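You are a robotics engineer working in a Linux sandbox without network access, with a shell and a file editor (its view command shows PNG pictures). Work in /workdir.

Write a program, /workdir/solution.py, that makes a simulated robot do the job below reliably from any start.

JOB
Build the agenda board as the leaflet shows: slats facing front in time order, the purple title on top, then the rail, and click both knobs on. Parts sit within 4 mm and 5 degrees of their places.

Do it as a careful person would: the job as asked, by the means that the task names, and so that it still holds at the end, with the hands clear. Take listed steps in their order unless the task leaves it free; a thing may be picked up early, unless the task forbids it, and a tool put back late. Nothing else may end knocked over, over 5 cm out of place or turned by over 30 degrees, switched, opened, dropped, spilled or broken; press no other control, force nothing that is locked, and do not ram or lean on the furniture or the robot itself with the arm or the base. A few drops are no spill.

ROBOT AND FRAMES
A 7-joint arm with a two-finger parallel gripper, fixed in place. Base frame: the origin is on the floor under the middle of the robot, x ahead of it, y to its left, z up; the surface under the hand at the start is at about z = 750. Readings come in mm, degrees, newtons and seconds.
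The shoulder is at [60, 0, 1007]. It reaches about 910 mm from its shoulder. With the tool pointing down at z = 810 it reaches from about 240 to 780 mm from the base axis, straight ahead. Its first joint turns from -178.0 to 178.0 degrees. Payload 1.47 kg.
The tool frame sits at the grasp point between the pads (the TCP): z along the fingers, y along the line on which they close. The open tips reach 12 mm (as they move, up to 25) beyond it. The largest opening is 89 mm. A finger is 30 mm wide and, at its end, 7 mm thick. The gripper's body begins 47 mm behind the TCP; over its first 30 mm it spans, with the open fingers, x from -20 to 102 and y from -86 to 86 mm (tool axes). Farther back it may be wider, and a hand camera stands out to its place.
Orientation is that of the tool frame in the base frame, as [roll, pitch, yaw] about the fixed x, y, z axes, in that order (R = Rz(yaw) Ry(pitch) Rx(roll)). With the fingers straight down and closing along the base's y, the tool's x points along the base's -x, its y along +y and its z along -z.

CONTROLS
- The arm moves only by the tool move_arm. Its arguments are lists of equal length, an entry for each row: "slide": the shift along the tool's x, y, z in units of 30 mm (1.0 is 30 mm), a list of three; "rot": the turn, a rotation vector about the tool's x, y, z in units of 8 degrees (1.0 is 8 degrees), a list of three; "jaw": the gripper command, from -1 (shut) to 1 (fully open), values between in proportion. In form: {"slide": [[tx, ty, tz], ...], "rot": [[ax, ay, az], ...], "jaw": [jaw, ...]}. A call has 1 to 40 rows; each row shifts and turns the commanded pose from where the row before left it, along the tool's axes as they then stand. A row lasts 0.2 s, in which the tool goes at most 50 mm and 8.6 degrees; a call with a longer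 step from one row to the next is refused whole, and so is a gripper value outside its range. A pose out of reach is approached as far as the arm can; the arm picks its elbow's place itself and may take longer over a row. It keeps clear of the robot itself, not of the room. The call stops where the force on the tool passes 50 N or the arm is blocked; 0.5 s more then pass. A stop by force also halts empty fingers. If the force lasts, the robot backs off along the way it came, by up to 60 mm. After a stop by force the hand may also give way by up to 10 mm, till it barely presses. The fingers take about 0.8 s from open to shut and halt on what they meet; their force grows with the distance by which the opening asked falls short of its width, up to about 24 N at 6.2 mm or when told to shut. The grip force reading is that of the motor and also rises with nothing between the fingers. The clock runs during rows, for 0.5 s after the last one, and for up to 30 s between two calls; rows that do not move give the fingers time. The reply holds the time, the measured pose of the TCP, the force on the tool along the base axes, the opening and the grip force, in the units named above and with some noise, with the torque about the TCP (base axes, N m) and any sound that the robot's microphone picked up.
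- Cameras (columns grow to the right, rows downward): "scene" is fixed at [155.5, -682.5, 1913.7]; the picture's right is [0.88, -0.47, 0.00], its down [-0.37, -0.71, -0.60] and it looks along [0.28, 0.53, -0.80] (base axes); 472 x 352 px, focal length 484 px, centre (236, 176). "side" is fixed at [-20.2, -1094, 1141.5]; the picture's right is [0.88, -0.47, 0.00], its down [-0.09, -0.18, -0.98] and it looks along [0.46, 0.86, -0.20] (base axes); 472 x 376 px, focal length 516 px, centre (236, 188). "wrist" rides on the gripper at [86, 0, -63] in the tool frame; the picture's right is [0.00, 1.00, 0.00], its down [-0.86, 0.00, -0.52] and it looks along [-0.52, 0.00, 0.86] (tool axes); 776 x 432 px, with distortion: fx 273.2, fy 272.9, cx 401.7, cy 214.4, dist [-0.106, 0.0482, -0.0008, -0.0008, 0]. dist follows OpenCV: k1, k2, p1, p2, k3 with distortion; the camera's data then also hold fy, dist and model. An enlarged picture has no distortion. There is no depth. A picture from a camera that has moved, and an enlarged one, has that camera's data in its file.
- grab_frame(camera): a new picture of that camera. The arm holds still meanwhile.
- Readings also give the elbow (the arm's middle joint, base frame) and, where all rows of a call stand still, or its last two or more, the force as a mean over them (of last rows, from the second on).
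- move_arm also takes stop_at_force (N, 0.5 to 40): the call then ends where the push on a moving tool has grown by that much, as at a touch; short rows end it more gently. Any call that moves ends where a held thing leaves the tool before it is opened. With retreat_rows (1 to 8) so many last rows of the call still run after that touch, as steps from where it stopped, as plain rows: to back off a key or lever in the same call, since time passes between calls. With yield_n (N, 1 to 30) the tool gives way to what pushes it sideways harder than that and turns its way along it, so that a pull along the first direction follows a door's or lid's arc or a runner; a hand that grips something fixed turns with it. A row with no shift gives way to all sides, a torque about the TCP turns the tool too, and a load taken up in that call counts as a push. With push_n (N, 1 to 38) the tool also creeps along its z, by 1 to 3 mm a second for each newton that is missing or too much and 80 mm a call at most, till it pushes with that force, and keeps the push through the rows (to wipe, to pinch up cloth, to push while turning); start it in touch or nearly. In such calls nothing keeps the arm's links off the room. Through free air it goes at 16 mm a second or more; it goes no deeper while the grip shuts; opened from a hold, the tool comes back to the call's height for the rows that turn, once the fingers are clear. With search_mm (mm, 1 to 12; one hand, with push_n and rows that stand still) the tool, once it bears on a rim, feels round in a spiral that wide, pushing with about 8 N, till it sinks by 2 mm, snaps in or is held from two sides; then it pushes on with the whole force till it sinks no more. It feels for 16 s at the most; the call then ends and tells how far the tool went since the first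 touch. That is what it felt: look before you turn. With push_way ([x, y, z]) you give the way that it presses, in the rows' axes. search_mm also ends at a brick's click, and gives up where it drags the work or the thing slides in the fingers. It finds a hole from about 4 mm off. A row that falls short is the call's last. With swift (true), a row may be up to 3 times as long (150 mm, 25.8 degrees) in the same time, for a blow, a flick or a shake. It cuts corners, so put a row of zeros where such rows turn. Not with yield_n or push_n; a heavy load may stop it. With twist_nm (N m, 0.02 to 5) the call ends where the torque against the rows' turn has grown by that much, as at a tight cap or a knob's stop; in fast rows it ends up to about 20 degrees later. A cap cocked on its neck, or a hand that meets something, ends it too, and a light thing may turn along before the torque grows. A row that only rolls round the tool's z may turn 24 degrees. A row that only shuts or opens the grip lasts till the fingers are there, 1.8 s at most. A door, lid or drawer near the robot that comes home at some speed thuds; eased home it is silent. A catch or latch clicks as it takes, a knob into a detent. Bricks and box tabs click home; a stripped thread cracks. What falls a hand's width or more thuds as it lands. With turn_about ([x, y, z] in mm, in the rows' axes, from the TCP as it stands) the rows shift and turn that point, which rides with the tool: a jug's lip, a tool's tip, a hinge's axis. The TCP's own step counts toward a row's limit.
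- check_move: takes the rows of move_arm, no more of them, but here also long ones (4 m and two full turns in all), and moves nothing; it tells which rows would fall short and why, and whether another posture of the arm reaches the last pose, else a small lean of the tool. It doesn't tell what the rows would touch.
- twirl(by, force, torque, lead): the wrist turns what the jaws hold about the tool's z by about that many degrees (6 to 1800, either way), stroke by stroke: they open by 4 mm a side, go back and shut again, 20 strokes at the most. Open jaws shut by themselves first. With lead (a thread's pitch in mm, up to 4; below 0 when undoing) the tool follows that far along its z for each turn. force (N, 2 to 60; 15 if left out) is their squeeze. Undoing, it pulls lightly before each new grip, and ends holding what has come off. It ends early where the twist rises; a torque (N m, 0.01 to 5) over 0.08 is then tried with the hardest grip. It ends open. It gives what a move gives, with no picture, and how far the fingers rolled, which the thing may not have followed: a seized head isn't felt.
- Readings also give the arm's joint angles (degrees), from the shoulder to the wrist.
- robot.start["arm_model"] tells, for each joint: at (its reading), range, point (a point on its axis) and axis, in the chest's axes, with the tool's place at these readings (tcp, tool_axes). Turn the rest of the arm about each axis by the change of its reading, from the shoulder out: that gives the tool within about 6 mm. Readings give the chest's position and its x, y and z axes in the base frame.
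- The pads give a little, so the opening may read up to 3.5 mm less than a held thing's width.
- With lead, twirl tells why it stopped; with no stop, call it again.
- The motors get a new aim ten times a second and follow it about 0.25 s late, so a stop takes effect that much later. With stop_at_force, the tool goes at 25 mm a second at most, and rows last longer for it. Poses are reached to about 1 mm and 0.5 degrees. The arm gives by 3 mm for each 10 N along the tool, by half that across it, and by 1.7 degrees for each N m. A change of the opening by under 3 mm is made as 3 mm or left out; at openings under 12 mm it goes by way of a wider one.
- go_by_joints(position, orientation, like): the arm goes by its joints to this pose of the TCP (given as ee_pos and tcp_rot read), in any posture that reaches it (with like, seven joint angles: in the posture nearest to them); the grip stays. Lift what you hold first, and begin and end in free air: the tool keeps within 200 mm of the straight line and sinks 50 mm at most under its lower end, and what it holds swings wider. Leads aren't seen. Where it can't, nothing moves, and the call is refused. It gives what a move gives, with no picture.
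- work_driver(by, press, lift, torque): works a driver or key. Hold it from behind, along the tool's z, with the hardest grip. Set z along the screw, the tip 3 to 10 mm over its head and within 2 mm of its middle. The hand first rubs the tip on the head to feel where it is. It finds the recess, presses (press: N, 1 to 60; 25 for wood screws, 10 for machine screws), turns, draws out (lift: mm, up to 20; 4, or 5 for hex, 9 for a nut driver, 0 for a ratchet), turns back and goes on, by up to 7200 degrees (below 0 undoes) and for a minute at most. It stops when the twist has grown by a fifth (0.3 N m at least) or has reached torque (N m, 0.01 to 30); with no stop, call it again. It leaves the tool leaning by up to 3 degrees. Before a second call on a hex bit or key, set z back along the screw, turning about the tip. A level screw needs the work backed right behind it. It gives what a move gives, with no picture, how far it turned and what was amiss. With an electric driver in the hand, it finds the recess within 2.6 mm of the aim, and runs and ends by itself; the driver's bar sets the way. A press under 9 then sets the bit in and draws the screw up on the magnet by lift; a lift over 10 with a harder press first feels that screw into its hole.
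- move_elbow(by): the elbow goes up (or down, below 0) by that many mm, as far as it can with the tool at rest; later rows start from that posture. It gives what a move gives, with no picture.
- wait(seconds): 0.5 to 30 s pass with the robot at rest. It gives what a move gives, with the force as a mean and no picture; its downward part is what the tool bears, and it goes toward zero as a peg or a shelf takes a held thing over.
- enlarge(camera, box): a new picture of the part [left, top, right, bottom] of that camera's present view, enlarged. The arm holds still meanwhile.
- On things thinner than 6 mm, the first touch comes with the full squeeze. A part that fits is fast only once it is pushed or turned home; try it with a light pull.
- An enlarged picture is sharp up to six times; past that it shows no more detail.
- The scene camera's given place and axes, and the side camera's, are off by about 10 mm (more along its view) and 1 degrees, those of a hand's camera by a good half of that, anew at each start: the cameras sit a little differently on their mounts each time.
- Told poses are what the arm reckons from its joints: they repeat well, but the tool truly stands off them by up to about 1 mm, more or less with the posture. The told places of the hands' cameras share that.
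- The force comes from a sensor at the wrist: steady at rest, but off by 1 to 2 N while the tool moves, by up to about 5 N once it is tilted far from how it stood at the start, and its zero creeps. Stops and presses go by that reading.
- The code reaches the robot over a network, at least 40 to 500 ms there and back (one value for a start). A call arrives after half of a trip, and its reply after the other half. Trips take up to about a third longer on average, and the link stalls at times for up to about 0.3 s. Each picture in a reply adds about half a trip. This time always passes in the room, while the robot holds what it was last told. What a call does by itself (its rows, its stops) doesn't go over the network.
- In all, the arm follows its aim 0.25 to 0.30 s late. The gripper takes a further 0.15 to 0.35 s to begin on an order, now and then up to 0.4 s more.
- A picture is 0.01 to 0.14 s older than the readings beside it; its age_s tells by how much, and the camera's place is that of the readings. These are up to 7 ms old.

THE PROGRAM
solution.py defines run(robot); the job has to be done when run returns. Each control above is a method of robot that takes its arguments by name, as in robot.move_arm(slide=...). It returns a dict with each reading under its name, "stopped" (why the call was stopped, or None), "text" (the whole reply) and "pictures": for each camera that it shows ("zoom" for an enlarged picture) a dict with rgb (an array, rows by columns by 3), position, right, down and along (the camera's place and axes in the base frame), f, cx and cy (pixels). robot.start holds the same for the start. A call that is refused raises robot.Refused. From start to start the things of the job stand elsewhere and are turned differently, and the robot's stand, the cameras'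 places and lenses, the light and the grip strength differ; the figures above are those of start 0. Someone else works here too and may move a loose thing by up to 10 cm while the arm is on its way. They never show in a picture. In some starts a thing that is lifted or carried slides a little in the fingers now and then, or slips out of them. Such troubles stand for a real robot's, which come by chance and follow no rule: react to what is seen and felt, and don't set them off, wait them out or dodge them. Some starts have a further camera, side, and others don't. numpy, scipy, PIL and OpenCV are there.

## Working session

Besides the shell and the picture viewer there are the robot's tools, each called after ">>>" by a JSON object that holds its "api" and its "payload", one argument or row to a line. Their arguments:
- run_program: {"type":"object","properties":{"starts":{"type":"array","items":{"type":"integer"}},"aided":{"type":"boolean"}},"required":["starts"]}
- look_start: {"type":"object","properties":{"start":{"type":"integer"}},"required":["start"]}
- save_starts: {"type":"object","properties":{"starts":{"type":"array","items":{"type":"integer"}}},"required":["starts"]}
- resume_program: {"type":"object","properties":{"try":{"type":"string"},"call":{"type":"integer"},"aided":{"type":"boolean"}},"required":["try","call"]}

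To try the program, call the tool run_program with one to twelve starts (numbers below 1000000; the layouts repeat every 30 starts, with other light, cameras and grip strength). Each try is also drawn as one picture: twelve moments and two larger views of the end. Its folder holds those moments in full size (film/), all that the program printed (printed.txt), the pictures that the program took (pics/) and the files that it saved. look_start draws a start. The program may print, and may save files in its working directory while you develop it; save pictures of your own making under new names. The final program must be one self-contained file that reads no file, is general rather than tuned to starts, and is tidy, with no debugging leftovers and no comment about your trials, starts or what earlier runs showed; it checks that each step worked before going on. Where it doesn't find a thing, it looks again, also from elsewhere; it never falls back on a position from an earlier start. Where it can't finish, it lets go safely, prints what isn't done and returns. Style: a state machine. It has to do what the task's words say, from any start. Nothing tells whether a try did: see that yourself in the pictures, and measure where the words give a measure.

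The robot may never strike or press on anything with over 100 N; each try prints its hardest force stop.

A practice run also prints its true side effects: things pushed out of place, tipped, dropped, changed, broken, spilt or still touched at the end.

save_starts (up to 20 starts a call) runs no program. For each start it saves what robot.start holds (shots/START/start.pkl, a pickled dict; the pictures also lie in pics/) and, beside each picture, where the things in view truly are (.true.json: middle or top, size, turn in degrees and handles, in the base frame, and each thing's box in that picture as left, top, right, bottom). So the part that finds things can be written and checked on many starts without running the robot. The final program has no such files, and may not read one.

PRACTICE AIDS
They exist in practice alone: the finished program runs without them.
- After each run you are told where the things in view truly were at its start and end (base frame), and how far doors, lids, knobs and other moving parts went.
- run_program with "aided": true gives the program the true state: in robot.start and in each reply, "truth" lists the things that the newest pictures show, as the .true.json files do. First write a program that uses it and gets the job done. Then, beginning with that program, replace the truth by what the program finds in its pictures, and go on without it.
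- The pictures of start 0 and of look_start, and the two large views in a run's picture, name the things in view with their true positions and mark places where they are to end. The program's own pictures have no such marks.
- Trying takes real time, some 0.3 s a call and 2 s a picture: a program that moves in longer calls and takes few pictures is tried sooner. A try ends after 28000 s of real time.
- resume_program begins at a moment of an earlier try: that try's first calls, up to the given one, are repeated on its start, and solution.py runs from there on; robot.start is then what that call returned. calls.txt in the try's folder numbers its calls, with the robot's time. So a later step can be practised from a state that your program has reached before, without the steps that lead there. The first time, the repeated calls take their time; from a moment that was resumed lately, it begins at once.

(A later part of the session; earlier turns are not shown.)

```bash
cd /workdir; sed -n 300,622p src/g_builder.py
```

```text
    def between_pads(self):
        """The tool's frame without the grasp's tilt: x along the part, toward the camera."""
        return self.arm.tool @ pitched(-self.move.grasp.tilt)

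    def in_front(self, at, depth=np.inf):
        """Points of the step's part at that pose on the camera's side of the fingers, from the
        farthest one to `depth` mm nearer."""
        points = mapped(inv(self.between_pads()) @ at, self.kind.shape.points)
        points = points[points[:, 0] > min(-14, points[:, 0].max() - 14)]
        reach = norm(points, axis=1)
        return mapped(self.between_pads(), points[reach > reach.max() - depth])

    def measure_held(self, also=np.zeros((0, 3)), others=()):
        """Measures how the part sits in the hand: snugly as before, slid and tipped, or as the
        grasp was planned. Returns the picture of its far end, which takes in the points `also`."""
        arm, kind, name = self.arm, self.kind, self.step.name
        expected, pivot = arm.tool @ self.held, self.between_pads()
        pictures = [arm.close_picture(np.vstack([self.in_front(expected, 26), also]), 7)]
        if kind in (POSTS, RAILS):
            pictures.append(arm.close_picture(self.in_front(expected), 10))

        def fit(guess, span, sigma):
            return locate(pictures, kind.shape, guess, span, sigma, others, pivot, self.tones_of(name))

        forward, sink, tip = kind.play
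        snug = (1.2, 1.2, 0, 0, min(tip, 1.2), 0), (1, 1, forward / 10, 0.2, tip / 6, 0.3)
        at, support = fit(expected, *snug)
        unmoved = difference(at @ inv(expected) @ pivot, pivot)[0] < 1.9
        if support < 0.8 or not unmoved:
            rival = max(fit(expected, (forward, 1.2, sink, 0, tip, 0), (forward / 2, 1, 8, 0.2, tip / 2, 0.3)),
                        fit(arm.tool @ inv(self.move.grasp.frame), *snug), key=lambda result: result[1])
            if rival[1] > support + 0.12 * unmoved:
                at, support = rival
        if support < 0.45:
            raise Trouble(f"the {name} doesn't show in the hand")
        self.held = inv(arm.tool) @ at
        return pictures[0]

    def barely_held(self):
        """Whether the part has slid so far that the fingers have little left of it."""
        grip = self.move.grasp
        return (grip.stance @ (inv(self.held) - grip.frame))[2, 3] > max(grip.hover - 23, 4)

    def slipped_out(self):
        return self.held is not None and self.arm.width < self.move.grasp.width / 2 - 1

    def underside(self):
        return mapped(self.arm.tool @ self.held, self.kind.shape.corners)[:, 2].min()

    def keep_height(self, underside):
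        """Rises by as much as the held part has sunk below that height."""
        sunk = underside - self.underside()
        if sunk > 3:
            self.arm.rise_to(self.arm.aim[2, 3] + sunk)

    # Finding the things

    def survey(self):
        """Takes wide pictures of the whole table, from other places each time."""
        pictures = []
        self.arm.set_opening(FULL_OPENING)
        for x, y in SURVEY_EYES[self.surveys % len(SURVEY_EYES)]:
            view = self.view(np.array([x, y, SURVEY_HEIGHT]), np.array([x + 110.0, y, TABLE]))
            if not (self.surveys or pictures):
                self.arm.unfold(view)
            self.travel(view)
            pictures.append(self.arm.wide_picture())
        self.plan_view = Survey(pictures, self.built(self.plinth))
        self.table_edge = max(self.plan_view.edge, self.table_edge if self.surveys else 0.0)
        self.surveys += 1
        if not self.plinth_seen:
            return State.STUDY
        self.spot_parts()
        return State.FIND

    def spotted(self, look, z, *patch):
        """The best few patches of that look that the arm can get to."""
        return [at for at in self.plan_view.spot(look, TABLE + z, *patch)
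                if norm(at[:2, 3]) < FARTHEST][:3 + (look == "black")]

    def usual_leads(self, name):
        """Poses of the part as it is laid out, beside the plinth."""
        if name == "post":
            leads = [block @ level(yaw=turn) @ level(-BLOCK_SOCKET_X, 0, HOLDER_FLOOR)
                     for block in self.spotted("wood", 30, 110, 60, 6, 12) for turn in (0, 180)]
        elif name == "rail":
            leads = [raised(at, REST_HEIGHT) for at in self.spotted("metal", 22, 248, 22, 5, 10)]
        elif name == "knob":
            leads = self.spotted("black", 15, 17, 17, 12, 14)
        else:
            leads = [raised(at, HOLDER_FLOOR) @ level(yaw=180 * (at[:2, 1] @ at[:2, 3] < 0))
                     for at in self.spotted(name, 27, 200, 6, 9, 10)]
        return [at for at in leads if not self.over_plinth(at)]

    def stray_leads(self, name):
        """Poses in which the part may have come to rest after a fall."""
        near = self.left_at.get(name, self.plinth)
        if name == "post":
            leads = [*self.spotted("metal", POST_HEIGHT, 12, 12, 12, 14, near),
                     *[at @ LYING_POSTS[0] for at in self.spotted("metal", 20, 200, 20, 5, 10, near)]]
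        elif name == "rail":
            leads = [raised(at, REST_HEIGHT) for at in self.spotted("metal", 14, 248, 22, 8, 10, near)]
        elif name == "knob":
            leads = self.spotted("black", 15, 17, 17, 12, 14, near)
        else:
            leads = [*[raised(at, 17) for at in self.spotted(name, 18, 200, 14, 22, 10, near)],
                     raised(self.plinth, POST_TOP)]
        return [at for at in leads if difference(at, near)[0] < 600]

    def spot_parts(self):
        """Takes leads for the parts that are still needed from the newest survey."""
        for name in filter(self.needed, KINDS):
            known = [self.left_at[name]] if name in self.left_at else []
            strays = self.stray_leads(name) if name in self.astray else []
            self.leads[name], self.loose[name] = known + self.loose[name] + strays + self.usual_leads(name), []

    def circle_plinth(self, guess):
        """Pictures from all sides with the plinth's pose in each, as far as they show it. The
        places differ from one survey to the next."""
        pictures, sightings = [], []
        for side, turn in STUDY_VIEWS:
            eye = mapped(guess @ level(yaw=25 * (self.surveys - 1)), (*side, EYE_HEIGHT + 10 - TABLE))
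            view = self.view(eye, guess[:3, 3], turn)
            self.travel(view)
            if self.untwist():
                self.travel(view)
            span, spin = (28, 4) if sightings else (42, 20)
            picture = self.arm.close_picture(mapped(guess, PLINTH.corners), span + 7)
            fits = [(guess, 0.0)]
            for spans in ((span, span, 16, 0, 0, spin), (10, 10, 24, 0, 0, 2)):
                fits.append(locate([picture], PLINTH, fits[-1][0], spans, (20, 20, 12, 1, 1, 12),
                                   self.built(guess), tones=self.tones_of("dark")))
            at, support = max(fits, key=lambda fit: fit[1])
            if support < 0.6:
                break
            pictures, sightings = pictures + [picture], sightings + [at]
            guess = mean_level(sightings)
        return pictures, sightings

    def study(self):
        """Measures the plinth and calibrates the camera."""
        begun = self.steps[0].done
        for guess in [self.plinth] * begun + self.spotted("dark", 22, 270, 110, 6, 14):
            pictures, sightings = self.circle_plinth(guess)
            if len(pictures) == len(STUDY_VIEWS):
                mount, plinth, support = calibrate(pictures, sightings, self.built(sightings[0]))
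                if support > 0.7:
                    break
        else:
            raise Trouble("the plinth was not found")
        self.arm.mount = mount
        for picture in pictures + self.plan_view.pictures:
            picture.camera = picture.told @ mount
        if not begun:
            self.steps = leaflet_steps(plinth)
        elif plinth[:3, 0] @ self.plinth[:3, 0] < 0:
            plinth = plinth @ level(yaw=180)
        self.plinth, self.plinth_seen = plinth, True
        self.plan_view = Survey(self.plan_view.pictures, self.built(self.plinth))
        self.spot_parts()
        return State.FIND

    def orient(self):
        """Tells the board's front by the lettering on the plinth, now that no post can hide it."""
        ways = [self.plinth, self.plinth @ level(yaw=180)]
        pictures = [self.look_at(PLINTH, way, 12, bearing(-way[:3, 1]), 2.6) for way in ways]
        scores = [lettering(pictures, way, PLINTH_FACE, 0.12) for way in ways]
        if np.ptp(scores) < 0.8:
            raise Trouble("the plinth's front doesn't show")
        self.plinth, self.front_known = ways[np.argmax(scores)], True
        self.steps[len(POST_SEATS):] = leaflet_steps(self.plinth)[len(POST_SEATS):]
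        return State.FIND

    def find(self):
        """Measures the next part; of the posts both, since either may go first."""
        self.untwist()
        if self.kind is SLATS and not self.front_known:
            return State.ORIENT
        if self.kind is RAILS:
            self.measure_spread()
        name = self.step.name
        leads, loose = self.leads[name], self.loose[name]
        used = [self.plinth @ step.seat for step in self.steps if step.done and step.name == name]
        while leads and len(loose) < (self.needed(name) if name == "post" else 1):
            at = self.search(leads[0]) if name in self.astray else self.examine(leads[0])
            leads.pop(0)
            if at is not None and all(difference(at, other)[0] > 15 for other in loose + used):
                if self.kind is not KNOBS and self.offset(at) < 6:
                    return self.next_step()
                loose.append(at)
        if not loose:
            if self.troubled is State.FIND:
                self.astray.add(name)
            raise Trouble(f"the {name} was not found")
        return State.PLAN

    # Moving a part

    def placing(self, grip, besides=None):
        """The part's pose in its place that suits the grasp best, and the strain there."""
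        return easiest(self.kind, grip, self.seat, self.step.rise, self.obstacles(besides=besides))

    def prospects(self, besides=None):
        """Each grasp with the cost of bringing the part into its place from it, the cheapest
        first, and with whether that is done without grasping anew."""
        kind = self.kind
        costs = [self.placing(grip, besides)[1] for grip in kind.grasps]
        detour = REGRASP_COST + min(grip.cost + cost for grip, cost in zip(kind.grasps, costs))
        return sorted(((grip.cost + min(cost, detour), grip, cost < detour) for grip, cost
                       in itertools.zip_longest(kind.grasps + kind.fetching, costs, fillvalue=np.inf)),
                      key=lambda prospect: prospect[0])

    def clutter_around(self, at):
        """Boxes for what stands around the step's part, unless a holder gives it room."""
        if self.kind is not KNOBS and self.step.name not in self.astray:
            return NOTHING
        view = Survey([*self.plan_view.pictures, self.arm.wide_picture()], self.built(self.plinth))
        return view.clutter(mapped(at, self.kind.shape.points[::3]))

    def best_move(self, at, prospects, clutter=NOTHING, least=np.inf):
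        """The least cost of taking the step's part from that pose, and the move; None for the
        move if none costs less than `least`."""
        kind, obstacles, best = self.kind, self.obstacles(besides=at), None
        for onward, grip, direct in prospects:
            if onward + 0.5 < least:
                source, cost = easiest(kind, grip, grip.tipped(at), kind.lift, obstacles, clutter,
                                       self.failures)
                if onward + cost < least:
                    least = onward + cost
                    best = Move(grip, source @ inv(grip.tipped(UPRIGHT)), direct, clutter)
        return least, best

    def plan(self):
        """Chooses the part and the grasp, and whether it has to be grasped anew on the way. A
        fallen part is drawn into the open if no grasp gets at it, or after two have failed."""
        _, self.move = min((self.best_move(at, self.prospects(at), self.clutter_around(at))
                            for at in self.loose[self.step.name]), key=lambda option: option[0])
        if self.move is None or (abs(self.move.source[2, 2]) < 0.7 and len(self.failures) % 3 == 2):
            return State.DRAG
        return State.PICK

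    def touches(self, at, obstacles):
        """Tool poses with the shut fingertips on the part's top, each with a cost for being off
        its middle or across it."""
        shape, centre = self.kind.shape, self.kind.shape.centre(at)
        top, length = raised(centre, shape.heights(at)[1] - centre[2, 3]), (shape.high - shape.low).max()
        spots = [(0, 0, 0), (0.35 * length, 0, 0), (-0.35 * length, 0, 0)]
        if self.kind is SLATS:
            spots += [(0, 5, 0), (0, -5, 0)]
        for spot, turn, tilt in itertools.product(spots, range(0, 360, 30), (-20, 5, 25, 45)):
            tool = aimed((0, 0, 0), bearing(centre[:3, 0]) + turn, tilt)
            touch = pose(mapped(top, spot) - lowest_tip(tool)) @ tool
            if strain(touch[None], 0, obstacles) < np.inf:
                yield norm(spot) / 70 + abs(toward(turn)[1]), touch

    def best_drag(self, at):
        """The tool pose that touches the part, and the shift after which it is best grasped. What
        lies on a holder is drawn lengthwise from its middle if it can be, so that it neither
        catches nor tips. A rail that stands on its edge is drawn crosswise, so that it falls flat."""
        shape, prospects, clutter = self.kind.shape, self.prospects(at), self.clutter_around(at)
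        obstacles, centre, bottom = self.obstacles(besides=at), shape.centre(at), shape.heights(at)[0]
        touches, propped = list(self.touches(at, obstacles)), bottom > TABLE + 4
        care, turns, after = 60.0 if propped else 1.0, range(0, 360, 30), at
        if self.kind is RAILS and at[2, 2] < 0.7:
            turns, after = (60, 90, 120, 240, 270, 300), raised(centre, bottom - centre[2, 3])
        best, least = (None, None), np.inf
        for distance, turn in itertools.product((65, 120, 40, 15), turns):
            way = np.array([pose(share * distance * centre[:3, :3] @ toward(turn))
                            for share in (0, 0.25, 0.5, 0.75, 1)])
            swept, end = way[1:, None] @ at @ shape.boxes, (way[-1] @ centre)[:3, 3]
            if gaps(swept, obstacles).min() < -2 or not (propped or self.plan_view.clearance(end[None]) > 5):
                continue
            cost = (3 * abs(np.log(distance / 65)) + care * abs(toward(turn)[1])
                    + repetition(way[-1] @ at, self.failures) + 5 - gaps(swept, clutter, 5.0).min())
            cost += self.best_move(way[-1] @ after, prospects, clutter, least - cost)[0]
            for awkward, touch in touches:
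                if cost + care * awkward < least:
                    total = cost + care * awkward + strain(way @ touch, 0, obstacles, clutter)
                    if total < least:
                        best, least = (touch, way[-1]), total
        return best

    def drag(self):
        """Draws a part into the open, with the shut fingertips on its top."""
        arm, name = self.arm, self.step.name
        at = self.loose[name][0] if self.move is None else self.move.source
        self.move, (touch, shift) = None, self.best_drag(at)
        self.failures.append(at if touch is None else shift @ at)
        if touch is None:
            raise Trouble(f"the {name} or its place is out of reach")
        arm.set_opening(0)
        self.travel(raised(touch, 30))
        self.clear_height = arm.aim[2, 3]
        if arm.slide(raised(touch, -20), step=3, stop_at_force=3):
            raise Trouble(f"the {name} is no longer there")
        arm.wipe(shift)
        arm.rise_to(self.clear_height)
        self.left_at[name], self.loose[name] = shift @ at, []
        self.leads[name][:0] = [shift @ at, at]
        self.astray.add(name)
        self.setbacks += 1
        return self.next_try()

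    def pick(self):
        """Makes sure from close by that the part is still there, grips it and lifts it."""
        arm, kind, name, move, grip = self.arm, self.kind, self.step.name, self.move, self.move.grasp
        goal, hand = grip.tipped(move.source) @ grip.frame, [*HAND_BODY, *finger_boxes(grip.opening)]
        lift = max(headroom(goal @ hand, move.clutter, kind.lift),
                   headroom(move.source @ kind.shape.boxes, self.things(besides=move.source), kind.lift))
        arm.set_opening(grip.opening)
        if arm.elbow_drift > 20 and gaps(arm_boxes(goal[None]), self.things(), 60.0)[0] < 60:
            arm.unfold(arm.aim)
        self.travel(within_reach(withdrawn(goal, max(grip.hover, lift))), move.source @ kind.shape.boxes)
        self.clear_height = arm.aim[2, 3]
        source = self.measure(arm.close_picture(self.in_front(move.source), 10), move.source)
        if source is None:
            raise Trouble(f"the {name} is no longer there")
        move.source, goal = source, grip.tipped(source) @ grip.frame
        unhindered = arm.slide(withdrawn(goal, grip.hover - 2), goal, step=5, stop_at_force=4)
        if difference(arm.tool, goal)[0] > (7 if unhindered else 3):
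            raise Trouble(f"the hand did not get to the {name}")
        if grip.feel and not arm.slide(raised(goal, -grip.feel), step=1.5, stop_at_force=3):
```

```bash
cd /workdir; cat src/f_grasps.py; cat dev/exp4.py; cat dev/wrap.py
```

```text
# -------------------------------------------------------------------------------- grasps

REGRASP_COST = 5.0
FREE_LEAN = 8.0


@dataclass(eq=False)
class Grasp:
    frame: np.ndarray       # the tool's pose in the part's frame
    stance: np.ndarray      # the part's pose in which the grasp comes from above
    onto: np.ndarray        # the stance into which the part can be turned in this grasp
    tilt: float             # the tool's tilt from straight down in that stance
    width: float            # the part's width between the fingers
    opening: float          # the opening with which the fingers come and go
    hover: float            # the rise of the tool at which the fingers are clear of the part
    cost: float
    feel: float = 0.0       # how much deeper the fingers go unless they touch the ground
    lean: float = 0.0       # the angle by which the closing fingers tip the part in its holder

    def tipped(self, at):
        """The pose that the part at `at` takes when the fingers have closed on it."""
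        return at @ pose((0, 0, SLOT_DEPTH), (self.lean, 0, 0)) @ level(z=-SLOT_DEPTH)

    def misfit(self, at):
        """A cost for how far the part at `at` is from the stance that the grasp is meant for."""
        upright = 1.0 if on_its_side(at @ self.frame) else (at @ inv(self.stance))[2, 2]
        return 10 * (1 - upright) if upright > 0.7 else np.inf


def lowest_tip(tool):
    """The lowest corner of the shut fingertips."""
    return min(mapped(tool, [(-15, 0, FINGER_REACH), (15, 0, FINGER_REACH)]), key=lambda tip: tip[2])


def grasp(shape, heading, tilt, offset, lowest, width, play, cost, stance=UPRIGHT, onto=UPRIGHT, **details):
    """A grasp `offset` mm toward the camera, with the fingers' lowest corner at height `lowest`
    and an opening that is by `play` wider than the part."""
    tool = aimed(offset * toward(heading), heading, tilt)
    frame = inv(stance) @ raised(tool, lowest - lowest_tip(tool)[2])
    hover = shape.heights(stance)[1] - lowest + 9
    return Grasp(frame, stance, onto, tilt, width, width + play, hover, cost, **details)


def slat_grasps(styles):
    """Grasps from either end. A slat has play in its slot, so a far one can be taken leaning;
    beyond FREE_LEAN it may wedge."""
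    return [grasp(SLAT, heading, tilt, offset, 3 + abs(lean) / 4, 5, 13 + abs(lean) / 4,
                  cost + (lean / 6) ** 2 + 2 * max(0, abs(lean) - FREE_LEAN), lean=lean)
            for heading in (0, 180) for tilt, offset, cost in styles
            for lean in (0, 4, -4, 8, -8, 11, -11, 14, -14, 16, -16, 19, -19)]


def fallen_slat_grasps():
    """Grasps in which a slat is laid on the posts' tops, where the fingers get at its faces."""
    by_edges = [grasp(SLAT, heading, tilt, offset, 4, 24, play, 2 * REGRASP_COST + cost + abs(offset) / 30,
                      stance, feel=8)
                for stance in FLAT_SLATS for heading in (0, 180) for offset in (0, 45, -45, 70, -70, 85, -85)
                for tilt, play, cost in ((0, 12, 0.5), (15, 12, 0), (30, 12, 1), (15, 7, 1))]
    return by_edges + [grasp(SLAT, heading, tilt, 8, 3, 5, 13, 2 * REGRASP_COST, UPENDED_SLAT)
                       for heading in (0, 180) for tilt in (10, 20, 35)]


def shifting_grasps(shape, stance, width, cost, headings=(0, 180)):
    """Grasps that only serve to lay a fallen part down in a better place."""
    return [grasp(shape, heading, tilt, 0, 2, width, 14, cost + tilt / 30, stance, stance)
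            for heading in headings for tilt in (5, 20, 35)]


def fallen_post_grasps():
    """Grasps in which a lying post is stood up, or else laid down the better way round."""
    for stance, width in zip(LYING_POSTS, (18, 24, 18, 24)):
        for tilt, cost in ((-15, 0), (0, 0.5), (-30, 1)):
            yield grasp(POST, 0, tilt, -8, 1.5, width, 14, REGRASP_COST + cost, stance)
        yield from shifting_grasps(POST, stance, width, 2 * REGRASP_COST)


def turning_grasps(stance, onto, cost):
    """Grasps that turn a knob from one stance onto another, just clear of the table in both."""
    turn = turn_of(stance @ inv(onto))[1]
    for (heading, sense), tilt in itertools.product(((0, 1), (180, -1)), range(-35, 66, 10)):
        if -35 <= tilt + sense * turn <= 65:
            yield min((grasp(KNOB, heading, tilt, offset, 2, 24.5, 14, cost, stance, onto)
                       for offset in range(-30, 31)),
                      key=lambda grip: abs(lowest_tip(onto @ grip.frame)[2] - 3))


def fallen_knob_grasps():
    """A knob on its head is first laid on its side, and stood up from there."""
    return [*turning_grasps(LYING_KNOB, UPRIGHT, REGRASP_COST),
            *shifting_grasps(KNOB, LYING_KNOB, 25, 2 * REGRASP_COST),
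            *shifting_grasps(KNOB, LYING_KNOB, KNOB_HEIGHT, 2 * REGRASP_COST + 2, (90, 270)),
            *turning_grasps(TIPPED_KNOB, LYING_KNOB, 3 * REGRASP_COST),
            *turning_grasps(UPENDED_KNOB, LYING_KNOB, 3 * REGRASP_COST),
            *shifting_grasps(KNOB, UPENDED_KNOB, 25, 4 * REGRASP_COST)]


@dataclass(eq=False)
class Kind:
    shape: Shape
    grasps: list            # the grasps in which the part can be put into its place
    fetching: list          # those that only serve to bring it to where it is grasped anew
    stances: list           # how it may lie after a fall, each with the span to be searched
    symmetries: tuple       # the turns about its upright axis under which it stays the same
    lift: float             # the rise that takes it clear of where it lay
    peek: tuple             # the shift (toward the camera, across, up) that bares its place
    play: tuple             # how far it may move between the pads: forward, down and tipping
    doubt: tuple            # how far a lead may be off: along, across and in its turn
    proof: float            # the support with which a picture has to confirm it


POSTS = Kind(
    POST,
    grasps=[grasp(POST, heading, tilt, 0, POST_HEIGHT - 38, width, 16, cost)
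            for heading, width in ((0, 18), (90, 24), (180, 18), (270, 24))
            for tilt, cost in ((0, 0.5), (10, 0), (20, 0), (28, 0.5), (35, 1.5))],
    fetching=list(fallen_post_grasps()),
    stances=[*[(level(yaw=yaw), (30, 30, 6, 0, 0, 45)) for yaw in (0, 90, 180, 270)],
             *[(level(yaw=yaw) @ stance, (40, 18, 14, 12, 10, 7))
               for stance in LYING_POSTS for yaw in (0, 180)]],
    symmetries=(0,), lift=39, peek=(-40, 0, 16), play=(10, 22, 12), doubt=(30, 30, 24), proof=0.62)
SLATS = Kind(
    SLAT,
    grasps=slat_grasps([(20, 8, 0), (25, 18, 1), (16, 2, 1.5)]),
    fetching=slat_grasps([(8, 0, 0.5), (30, 0, 0.3), (40, 0, 0.8), (30, -40, 1.2)]) + fallen_slat_grasps(),
    stances=[(SLAT.stance(rolled(angle)), (35, 22, 19, 22, 9, 7)) for angle in (0, 45, 90, 135)],
    symmetries=(0,), lift=34, peek=(0, 0, 0), play=(0, 22, 0), doubt=(50, 15, 7), proof=0.45)
RAILS = Kind(
    RAIL,
    grasps=[*[grasp(RAIL, 0, tilt, offset, -10, 22, 18, cost)
              for tilt, offset, cost in ((20, 30, 0), (30, 30, 1), (10, 42, 2))],
            *[grasp(RAIL, 0, tilt, offset, 3, 22, 14, cost, feel=5)
              for tilt, offset, cost in ((30, 12, 8), (20, 26, 8.5))]],
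    fetching=[],
    stances=[(RAIL.stance(rolled(angle)), (30, 20, 15, 10, 7, 7)) for angle in (0, 90)],
    symmetries=(0, 180), lift=32, peek=(0, 28, 0), play=(10, 14, 12), doubt=(25, 20, 7), proof=0.45)
KNOBS = Kind(
    KNOB,
    grasps=[grasp(KNOB, 0, tilt, 0, 2.5, 25, 17, cost)
            for tilt, cost in ((10, 0.5), (20, 0), (30, 1), (38, 3))],
    fetching=[*[grasp(KNOB, 0, tilt, -tilt / 4, 10, 25, 8, 0) for tilt in (0, 15, 30, 45, 55)],
              *fallen_knob_grasps()],
    stances=[*[(stance, (22, 22, 2, 0, 0, 0)) for stance in (UPRIGHT, UPENDED_KNOB)],
             *[(level(yaw=yaw) @ stance, (22, 22, 2, 0, 0, 20))
               for stance in (LYING_KNOB, TIPPED_KNOB) for yaw in range(0, 360, 40)]],
    symmetries=tuple(range(0, 360, 15)), lift=45, peek=(-28, 0, 0), play=(0, 14, 0), doubt=(22, 22, 0),
    proof=0.55)
KINDS = {"post": POSTS, "rail": RAILS, "knob": KNOBS, **dict.fromkeys(SLAT_HUES, SLATS)}


def strain(tools, opening, obstacles, clutter=NOTHING):
    """A cost for tool poses near the arm's limits or near obstacles; infinite if impossible.
    Clutter is known only roughly, so it rules nothing out."""
    spare = spare_reach(tools)
    if spare < 0 or tools[0, 2, 2] > 0.1:
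        return np.inf
    body = body_boxes(tools, finger_boxes(opening))
    gap = gaps(body, obstacles).min()
    if gap < 2.5:
        return np.inf
    outstretched = max(0.0, tools[0, :3, 2] @ toward(azimuth(tools[0, :3, 3])) - 0.75)
    squeeze = 12 - gaps(body, clutter, 12.0).min()
    return 30 / (spare + 6) + 20 * outstretched + 8 / gap + squeeze * (0.1 + 0.04 * squeeze)


def repetition(at, failures):
    """A cost for how near a pose is to those that were aimed at in vain."""
    return sum(8 * np.exp(-sum(difference(at, failure)) / 30) for failure in failures)


def easiest(kind, grip, at, rise, obstacles, clutter=NOTHING, failures=NOTHING):
    """Of the poses that are the same to the part as `at`, the one at which the arm has the least
    strain in that grasp, from there to `rise` away; and that strain."""
    def cost(frame):
        misfit, tool = grip.misfit(frame), frame @ grip.frame
        if misfit == np.inf:
            return misfit
        distances = np.linspace(0, max(rise, grip.hover), 2 + int(rise / 50))
        way = np.array([withdrawn(tool, distance) for distance in distances])
        return misfit + strain(way, grip.opening, obstacles, clutter) + repetition(tool, failures)

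    poses = [at @ level(yaw=turn) for turn in kind.symmetries]
    costs = [cost(frame) for frame in poses]
    return poses[np.argmin(costs)], min(costs)

# ======================= dev experiment: slats topple on the rack =======================
_X = dict(rng=None, seen=set())
_carry = Builder.carry
def _carry2(self):
    if _X['rng'] is None: _X['rng'] = np.random.default_rng(int(abs(self.plinth[0, 3] * 1000)))
    rng, i, a = _X['rng'], self.steps.index(self.step), self.arm
    if i in _X['seen'] or self.step.name not in ('blue', 'teal', 'green'):
        if i in _X['seen']: log('OUTCOME ok', self.step.name)
        return _carry(self)
    _X['seen'].add(i)
    side = rng.choice((-1, 1)) if self.step.name == 'blue' else (1 if self.step.name == 'green' else -1) * rng.choice((1, 1, 1, -1))
    src = self.move.source
    side *= np.sign(src[:3, 1] @ toward(azimuth(src[:3, 3])))
    at = src @ level(rng.normal(0, 3), side * rng.uniform(4, 8), 16) @ rolled(-side * 22)
    goal = at @ inv(self.held)
    if spare_reach(goal[None]) < 0: at = src @ level(0, side * 7, 22); goal = at @ inv(self.held)
    a.slide(goal, step=5); a.set_opening(22); a.follow([a.aim] * 4); a.rise_to(a.aim[2, 3] + 30); a.set_opening(0)
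    log('DROPPED', self.step.name, _fmt(at)); self.setbacks, self.failures = 0, []
    raise Trouble("injected drop")
Builder.carry = _carry2
_finish = Builder.finish
def _finish2(self):
    st = self.step
    if st is not None and self.held is None and st.name in SLAT_HUES:
        log('OUTCOME failed', st.name); print('failed', st.name)
        rest = [s for s in self.steps if not s.done and s.name in SLAT_HUES]
        for s, seat in zip(rest[1:], [s.seat for s in rest]): s.seat = seat
        self.steps.remove(st); self.setbacks, self.troubled, self.failures = 0, None, []
        self.arm.rise_to(1040)
        return State.FIND if self.step else State.FINISH
    return _finish(self)
Builder.finish = _finish2
_ls = leaflet_steps
def leaflet_steps(p): return _ls(p)[:5]


# ======================= dev instrumentation =======================
import pickle as _pk, time as _time, traceback as _tb
np.set_printoptions(precision=2, suppress=True, linewidth=200)
_LOG = open('log.txt', 'w', buffering=1)
_N = dict(call=0, loc=0, pic=0, t=0.0, t0=_time.time())
def log(*a): print(*a, file=_LOG)
def _fmt(T): return f'{T[:3,3]} r{Rotation.from_matrix(T[:3,:3]).as_euler("xyz",degrees=True)}'
_SH = {id(v): k for k, v in globals().items() if isinstance(v, Shape)}
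def overlay(pic, shape, frames, others=()):
    im = pic.rgb[:, :, ::-1].copy()
    for fr, col in frames:
        s = Sight(pic, shape, fr, others)
        for u, v in pic.project(mapped(inv(pic.camera) @ fr, s.points)) if len(s.points) else ():
            cv2.circle(im, (int(u * 16), int(v * 16)), 14, col, -1, cv2.LINE_AA, 4)
    return im
def _dump(pic):
    d = dict(pic.__dict__); d.pop('tones'); d['rgb'] = cv2.imencode('.png', pic.rgb)[1]; return d
_locate = locate
def locate(pictures, shape, guess, span, sigma, others=(), pivot=None, tones=None):
    t = _time.time(); at, sup = _locate(pictures, shape, guess, span, sigma, others, pivot, tones)
    _N['loc'] += 1; n = f"L{_N['loc']:03d}_{_SH.get(id(shape))}"
    P = pivot if pivot is not None else guess @ pose(shape.middle); d = inv(P) @ at @ inv(guess) @ P
    log(f'  {n} sup {sup:.2f} d {d[:3,3]} r {turn_of(d)} at {_fmt(at)} {_time.time()-t:.1f}s')
    cv2.imwrite(n + '.jpg', overlay(pictures[0], shape, [(guess, (0, 0, 255)), (at, (0, 255, 0))], others))
    _pk.dump(dict(pics=[_dump(p) for p in pictures], shape=_SH.get(id(shape)), guess=guess, span=span, sigma=sigma, others=others, pivot=pivot,
                  tones=tones is not None, name=_B.step.name if _B.step else None, white=_B.plan_view.colour, at=at, sup=sup), open(n + '.pkl', 'wb'))
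    return at, sup
_calibrate = calibrate
def calibrate(*a):
    r = _calibrate(*a); log('  calib', r[0][:3, 3], turn_of(r[0]), _fmt(r[1]), round(r[2], 2)); return r
_con = Sight.contrast
def _con2(*a):
    r = _con(*a); log('  contrast', round(float(r), 2)); return r
Sight.contrast = _con2
_pc = print_contrast
def print_contrast(*a):
    r = _pc(*a); log('  print', round(float(r), 3)); return r
_spot = Survey.spot
def _spot2(self, *a, **k):
    t = _time.time(); r = _spot(self, *a, **k); log('  spot', a[0], ' '.join(f'({p[0,3]:.0f},{p[1,3]:.0f},{bearing(p[:3,0]):.0f})' for p in r[:5]), f'{_time.time()-t:.1f}s'); return r
Survey.spot = _spot2
_route = plan_route
def plan_route(*a, **k):
    t = _time.time(); r = _route(*a, **k)
    log('  route', None if r is None else [l[-1][:3, 3].round() for l in r], f'{_time.time()-t:.1f}s'); return r
class _Proxy:
    def __init__(s, r): s._r = r; s.start = r.start; s.Refused = r.Refused
    def __getattr__(s, n):
        f = getattr(s._r, n)
        def g(**k):
            r = f(**k); _N['call'] += 1
            for ln in r['text'].split('\n'):
                if 'leant' in ln or 'out of reach' in ln: log('   ?? text', ln[:150])
            if 'ee_pos' in r:
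                _N['t'] = r['time']
                log(f"   #{_N['call']} {r['time']} {n[:4]}{len(k.get('slide',()))} {k.get('stop_at_force','')} {r['ee_pos']} {r['tcp_rot']} F{r['contact_force']} w{r['width']} j{[round(j) for j in r['joint angles']]} e{[round(j) for j in r['elbow']]} {r.get('heard','')} {(r['stopped'] or '')[:70]}")
            else:
                p = list(r['pictures'].values())[0]; log(f"   #{_N['call']} {n} {k.get('box','')} {p['rgb'].shape} f{p['f']}")
            for t in (r.get('truth') or ()) if _N.get('truth', 1) else ():
                key = (t['name'], tuple(t['centre']), t.get('yaw'), t.get('tilt'))
                if key not in _SEEN and any(w in t['name'] for w in ('slat', 'post', 'rail', 'knob', 'plinth')): _SEEN.add(key); log('     truth', *key)
            return r
        return g
_SEEN = set()
for _s in State:
    if hasattr(Builder, _s.name.lower()):
        def _w(f, nm):
            def g(self):
                log(f"== {nm} {self.step.name if self.step else ''} call {_N['call']} real {_time.time()-_N['t0']:.0f}")
                try: r = f(self)
                except Trouble as e: log('!! TROUBLE', nm, e); raise
                if nm == 'SURVEY': _pk.dump([_dump(p) for p in self.plan_view.pictures], open(f'survey{self.surveys}.pkl', 'wb'))
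                if nm == 'STUDY': _pk.dump((self.arm.mount, self.plinth, self.plan_view.colour), open('study.pkl', 'wb'))
                if nm == 'PLAN' and self.move: log('  grasp', _fmt(self.move.grasp.frame), 'lean', self.move.grasp.lean, 'direct', self.move.direct)
                return r
            return g
        setattr(Builder, _s.name.lower(), _w(getattr(Builder, _s.name.lower()), _s.name))
def run(robot):
    global _B
    _B = Builder(_Proxy(robot))
    try: _B.run()
    except Exception: log(_tb.format_exc()); print(_tb.format_exc()[-600:])
    log('END real', round(_time.time() - _N['t0']), 'sim', _N['t'])
```

```bash
cd /workdir; cat src/a_geometry.py
```

```text
"""Builds the agenda board: two posts, seven slats, the top rail and two knobs.

Everything is found with the wrist camera: roughly by colour and outline in a plan view of
the table, then exactly by fitting the part's edges in an enlarged picture. A state machine
takes each part through FIND, PICK, CARRY, INSERT and CHECK, and goes back to FIND when a
step did not work. Lengths are mm, angles degrees, poses 4x4 matrices in the base frame.
"""
import contextlib
import enum
import functools
import itertools
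from dataclasses import dataclass, replace

import cv2
import numpy as np
from numpy.linalg import inv, norm
from scipy.ndimage import gaussian_filter1d, map_coordinates
from scipy.optimize import least_squares
from scipy.spatial import ConvexHull
from scipy.spatial.transform import Rotation

TABLE = 750.0
UP = np.array([0.0, 0.0, 1.0])
UPRIGHT = np.eye(4)
NOTHING = np.zeros((0, 4, 4))


# ------------------------------------------------------------------------------ geometry

def pose(position=(0, 0, 0), turn=(0, 0, 0)):
    """A pose from a position and a rotation vector."""
    result = np.eye(4)
    result[:3, :3] = Rotation.from_rotvec(turn, degrees=True).as_matrix()
    result[:3, 3] = position
    return result


def level(x=0.0, y=0.0, z=0.0, yaw=0.0):
    return pose((x, y, z), (0, 0, yaw))


def pitched(angle):
    return pose(turn=(0, angle, 0))


def rolled(angle):
    return pose(turn=(angle, 0, 0))


def nudge(change):
    """A pose from six numbers: three shifts and three turns."""
    return pose(change[:3], change[3:6])


def raised(frame, height):
    return level(z=height) @ frame


def mapped(frame, points):
    return np.asarray(points, float) @ frame[:3, :3].T + frame[:3, 3]


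def turn_of(frame):
    return Rotation.from_matrix(frame[:3, :3]).as_rotvec(degrees=True)


def bearing(vector):
    return np.degrees(np.arctan2(vector[1], vector[0]))


def toward(angle):
    return np.array([np.cos(np.radians(angle)), np.sin(np.radians(angle)), 0.0])


def wrapped(angle):
    return (angle + 180.0) % 360.0 - 180.0


def mean_level(frames):
    """The level pose on the table in the middle of those given."""
    mean = np.mean(frames, axis=0)
    return level(*mean[:2, 3], TABLE, bearing(mean[:3, 0]))


def difference(first, second):
    """Distance and angle between two poses."""
    step = inv(first) @ second
    return norm(step[:3, 3]), norm(turn_of(step))


def unit(vectors):
    return vectors / (norm(vectors, axis=-1, keepdims=True) + 1e-12)


def across(vectors, axes):
    """Unit vectors along the part of `vectors` that is square to the unit vectors `axes`."""
    return unit(vectors - (vectors * axes).sum(axis=-1, keepdims=True) * axes)


def box(x, y, z):
    """A box, as the matrix that maps the cube from -1 to 1 onto these three ranges."""
    ranges = np.array([x, y, z], float)
    result = np.diag([*np.ptp(ranges, axis=1) / 2, 1.0])
    result[:3, 3] = ranges.mean(axis=1)
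    return result


def grown(boxes, margin):
    boxes = np.array(boxes)
    boxes[:, :3, :3] *= 1 + margin / norm(boxes[:, :3, :3], axis=1, keepdims=True)
    return boxes


def gaps(moving, fixed, ample=25.0):
    """For each row of moving boxes, its least gap to the fixed ones; `ample` at the most."""
    extents = (np.abs(moving[..., None, :3, :3]).sum(axis=-1) + np.abs(fixed[:, :3, :3]).sum(axis=-1))
    near = (np.abs(moving[..., None, :3, 3] - fixed[:, :3, 3]) < extents + ample).all(axis=-1)
    rows, columns, partners = np.nonzero(near)
    first, second = moving[rows, columns, :3], fixed[partners, :3]
    edges = np.concatenate([first[..., :3], second[..., :3]], axis=-1)
    sides = unit(edges.transpose(0, 2, 1))
    crossed = np.cross(sides[:, :3, None], sides[:, None, 3:]).reshape(-1, 9, 3)
    axes = unit(np.concatenate([sides, crossed + 1e-6 * sides[:, :1]], axis=1))
    apart = np.abs(axes @ (first - second)[..., 3:])[..., 0] - np.abs(axes @ edges).sum(axis=-1)
    least = np.full(len(moving), ample)
    np.minimum.at(least, rows, apart.max(axis=1, initial=-np.inf))
    return least


def headroom(boxes, fixed, least):
    """The smallest rise, from `least` on, that takes the boxes clear of the fixed ones."""
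    rises = least + np.arange(0.0, 200.0, 10.0)
    return rises[(gaps(np.array([raised(boxes, rise) for rise in rises]), fixed) > 5).argmax()]


def behind(boxes, eye, points):
    """Which points are in or behind one of the boxes, as seen from the eye."""
    hidden = np.zeros(len(points), bool)
    for back in map(inv, boxes):
        start, rays = mapped(back, eye)[:, None], back[:3, :3] @ (points - eye).T + 1e-12
        low, high = (-1 - start) / rays, (1 - start) / rays
        enters = np.maximum(np.minimum(low, high).max(axis=0), 0)
        hidden |= enters < np.minimum(np.maximum(low, high).min(axis=0), 1)
    return hidden


def box_corners(x, y, z):
    return np.array(list(itertools.product(x, y, z)), float)


def lathe_corners(profile, x=0.0, facets=24):
    return np.array([radius * toward(angle) + (x, 0, z) for radius, z in profile
                     for angle in np.arange(facets) * 360.0 / facets])


class Solid:
    """A convex body: its face planes and its edges, each with the normals on both sides."""

    def __init__(self, corners):
        hull = ConvexHull(corners)
        self.corners = corners
        self.planes = np.unique(hull.equations.round(6), axis=0)
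        normals = hull.equations[:, :3]
        self.edges = [(*corners[np.delete(hull.simplices[face], k)], normals[face], normals[other])
                      for face, others in enumerate(hull.neighbors)
                      for k, other in enumerate(others)
                      if other > face and normals[face] @ normals[other] < 0.9999]

    def heights(self, points):
        return points @ self.planes[:, :3].T + self.planes[:, 3]

    def hides(self, eye, points):
        """Which points lie behind the body, as seen from the eye."""
        near, far = self.heights(eye) + 0.1, self.heights(points) + 0.1
        crossing = near / np.where(near == far, 1e-9, near - far)
        enters = np.where((near > 0) & (far <= 0), crossing, 0.0).max(axis=1)
        leaves = np.where((near <= 0) & (far > 0), crossing, 1.0).min(axis=1)
        return (enters < leaves) & ~((near > 0) & (far > 0)).any(axis=1)


class Shape:
    """Convex bodies joined to one part, with sample points along the edges that may show."""

    def __init__(self, bodies, lines=(), spacing=4.0, creases=True):
        self.solids = [Solid(corners) for corners in bodies]
        self.corners = np.vstack(bodies)
        self.low, self.high = self.corners.min(axis=0), self.corners.max(axis=0)
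        self.middle = (self.low + self.high) / 2
        self.boxes = np.array([box(*zip(body.min(axis=0), body.max(axis=0))) for body in bodies])
        self.creases = creases
        groups = [self._sample(lines, spacing)] if lines else []
        for solid in self.solids:
            samples = self._sample(solid.edges, spacing)
            for other in self.solids:
                if other is not solid:
                    samples = samples[other.heights(samples[:, 0]).max(axis=1) > 0.05]
            groups.append(samples)
        self.points, self.tangents, self.left, self.right = np.vstack(groups).transpose(1, 0, 2)

    @staticmethod
    def _sample(edges, spacing):
        samples = []
        for start, end, left, right in edges:
            length = norm(end - start)
            count = max(1, int(length / spacing), min(8, int(length / 0.8)) if length > 4 else 0)
            for share in (np.arange(count) + 1) / (count + 1):
                samples.append([start + share * (end - start), (end - start) / length, left, right])
        return np.array(samples)

    def showing(self, eye):
        """Which samples lie on the outline or on a clearly seen crease."""
        rays = eye - self.points
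        rays /= norm(rays, axis=1, keepdims=True)
        left, right = (rays * self.left).sum(axis=1), (rays * self.right).sum(axis=1)
        shown = (left > 0) != (right > 0)
        if self.creases:
            sharp = (self.left * self.right).sum(axis=1) < 0.5
            shown |= sharp & (np.minimum(left, right) > 0.15)
        for solid in self.solids:
            shown[shown] &= ~solid.hides(eye, self.points[shown])
        return shown

    def stance(self, attitude):
        """The pose in which the shape lies on the ground in that attitude, over the origin."""
        x, y, _ = mapped(attitude, self.middle)
        return level(-x, -y, -mapped(attitude, self.corners)[:, 2].min()) @ attitude

    def centre(self, at):
        """The level pose in the middle of the shape at `at`, x along its longest level extent."""
        extents = at[:2, :3] * (self.high - self.low)
        return level(*mapped(at, self.middle), bearing(extents[:, norm(extents, axis=0).argmax()]))

    def heights(self, at):
        """The lowest and the highest level of the shape at `at`."""
        levels = mapped(at, self.corners)[:, 2]
        return levels.min(), levels.max()


# ------------------------------------------------------------------------------- the kit
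# Each part has its origin in the middle of its underside, x along it and its front at -y.

PLINTH_HEIGHT = 36.0
SOCKET_X, SOCKET_FLOOR = 106.0, 7.5
POST_HEIGHT, PIN_HEIGHT, PIN_X = 198.0, 18.0, -4.0
POST_TOP = SOCKET_FLOOR + POST_HEIGHT
HOLE_X = SOCKET_X - PIN_X
POST_SEATS = [level(SOCKET_X, 0, SOCKET_FLOOR, 180), level(-SOCKET_X, 0, SOCKET_FLOOR, 0)]
SLAT_HEIGHT, RAIL_HEIGHT, KNOB_HEIGHT = 24.0, 8.0, 26.0
BLOCK_SOCKET_X, HOLDER_FLOOR, SLOT_DEPTH, REST_HEIGHT = 30.0, 6.0, 9.0, 14.0

# The slats from the bottom up, as the leaflet shows them, with the range of their hues when
# the table's colour is taken for white.
SLAT_HUES = {"blue": (212, 234), "teal": (172, 208), "green": (85, 170), "yellow": (42, 72),
             "orange": (15, 39), "red": (-20, 13), "purple": (236, 285)}


def groove_lip(side):
    section = [(2.9, 0), (9, 0), (9, POST_HEIGHT), (5.9, POST_HEIGHT), (2.9, POST_HEIGHT - 6)]
    return np.array([(x, side * y, z) for x in (5, 12) for y, z in section], float)


def hole_rim(x, radius, z):
    ring = lathe_corners([(radius, z)], x)
    return [(start, end, UP, -UP) for start, end in zip(ring, np.roll(ring, 1, axis=0))]


PLINTH = Shape([np.vstack([box_corners((-135, 135), (-55, 55), (2.7, 20)),
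                           box_corners((-135, 135), (-28, 28), (PLINTH_HEIGHT,))])], creases=False)
POST = Shape([box_corners((-12, 5), (-9, 9), (0, POST_HEIGHT)), groove_lip(1), groove_lip(-1),
              lathe_corners([(4, POST_HEIGHT), (4, POST_HEIGHT + 13),
                             (2, POST_HEIGHT + PIN_HEIGHT)], PIN_X, 12)], spacing=5.0)
SLAT = Shape([box_corners((-100, 100), (-2.5, 2.5), (0, SLAT_HEIGHT))])
RAIL = Shape([box_corners((-124, 124), (-11, 11), (0, RAIL_HEIGHT))],
             hole_rim(HOLE_X, 5.2, RAIL_HEIGHT) + hole_rim(-HOLE_X, 5.2, RAIL_HEIGHT))
KNOB = Shape([lathe_corners([(11, 0), (11, 14)]),
              lathe_corners([(11, 13), (12.5, 16), (12.5, 21), (7, KNOB_HEIGHT)])], creases=False)

# Where the print is on a front face: its half length, the face's depth, and its range of heights.
PLINTH_FACE, SLAT_FACE = (80, PLINTH.high[1], (4, 16)), (70, SLAT.high[1], (6, 18))

FLAT_SLATS = [SLAT.stance(rolled(angle)) for angle in (90, -90)]
UPENDED_SLAT = SLAT.stance(rolled(180))
LYING_POSTS = [POST.stance(pitched(90) @ level(yaw=angle)) for angle in (0, 90, 180, 270)]
LYING_KNOB, TIPPED_KNOB, UPENDED_KNOB = [KNOB.stance(pitched(angle)) for angle in (82, 145, 180)]
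```

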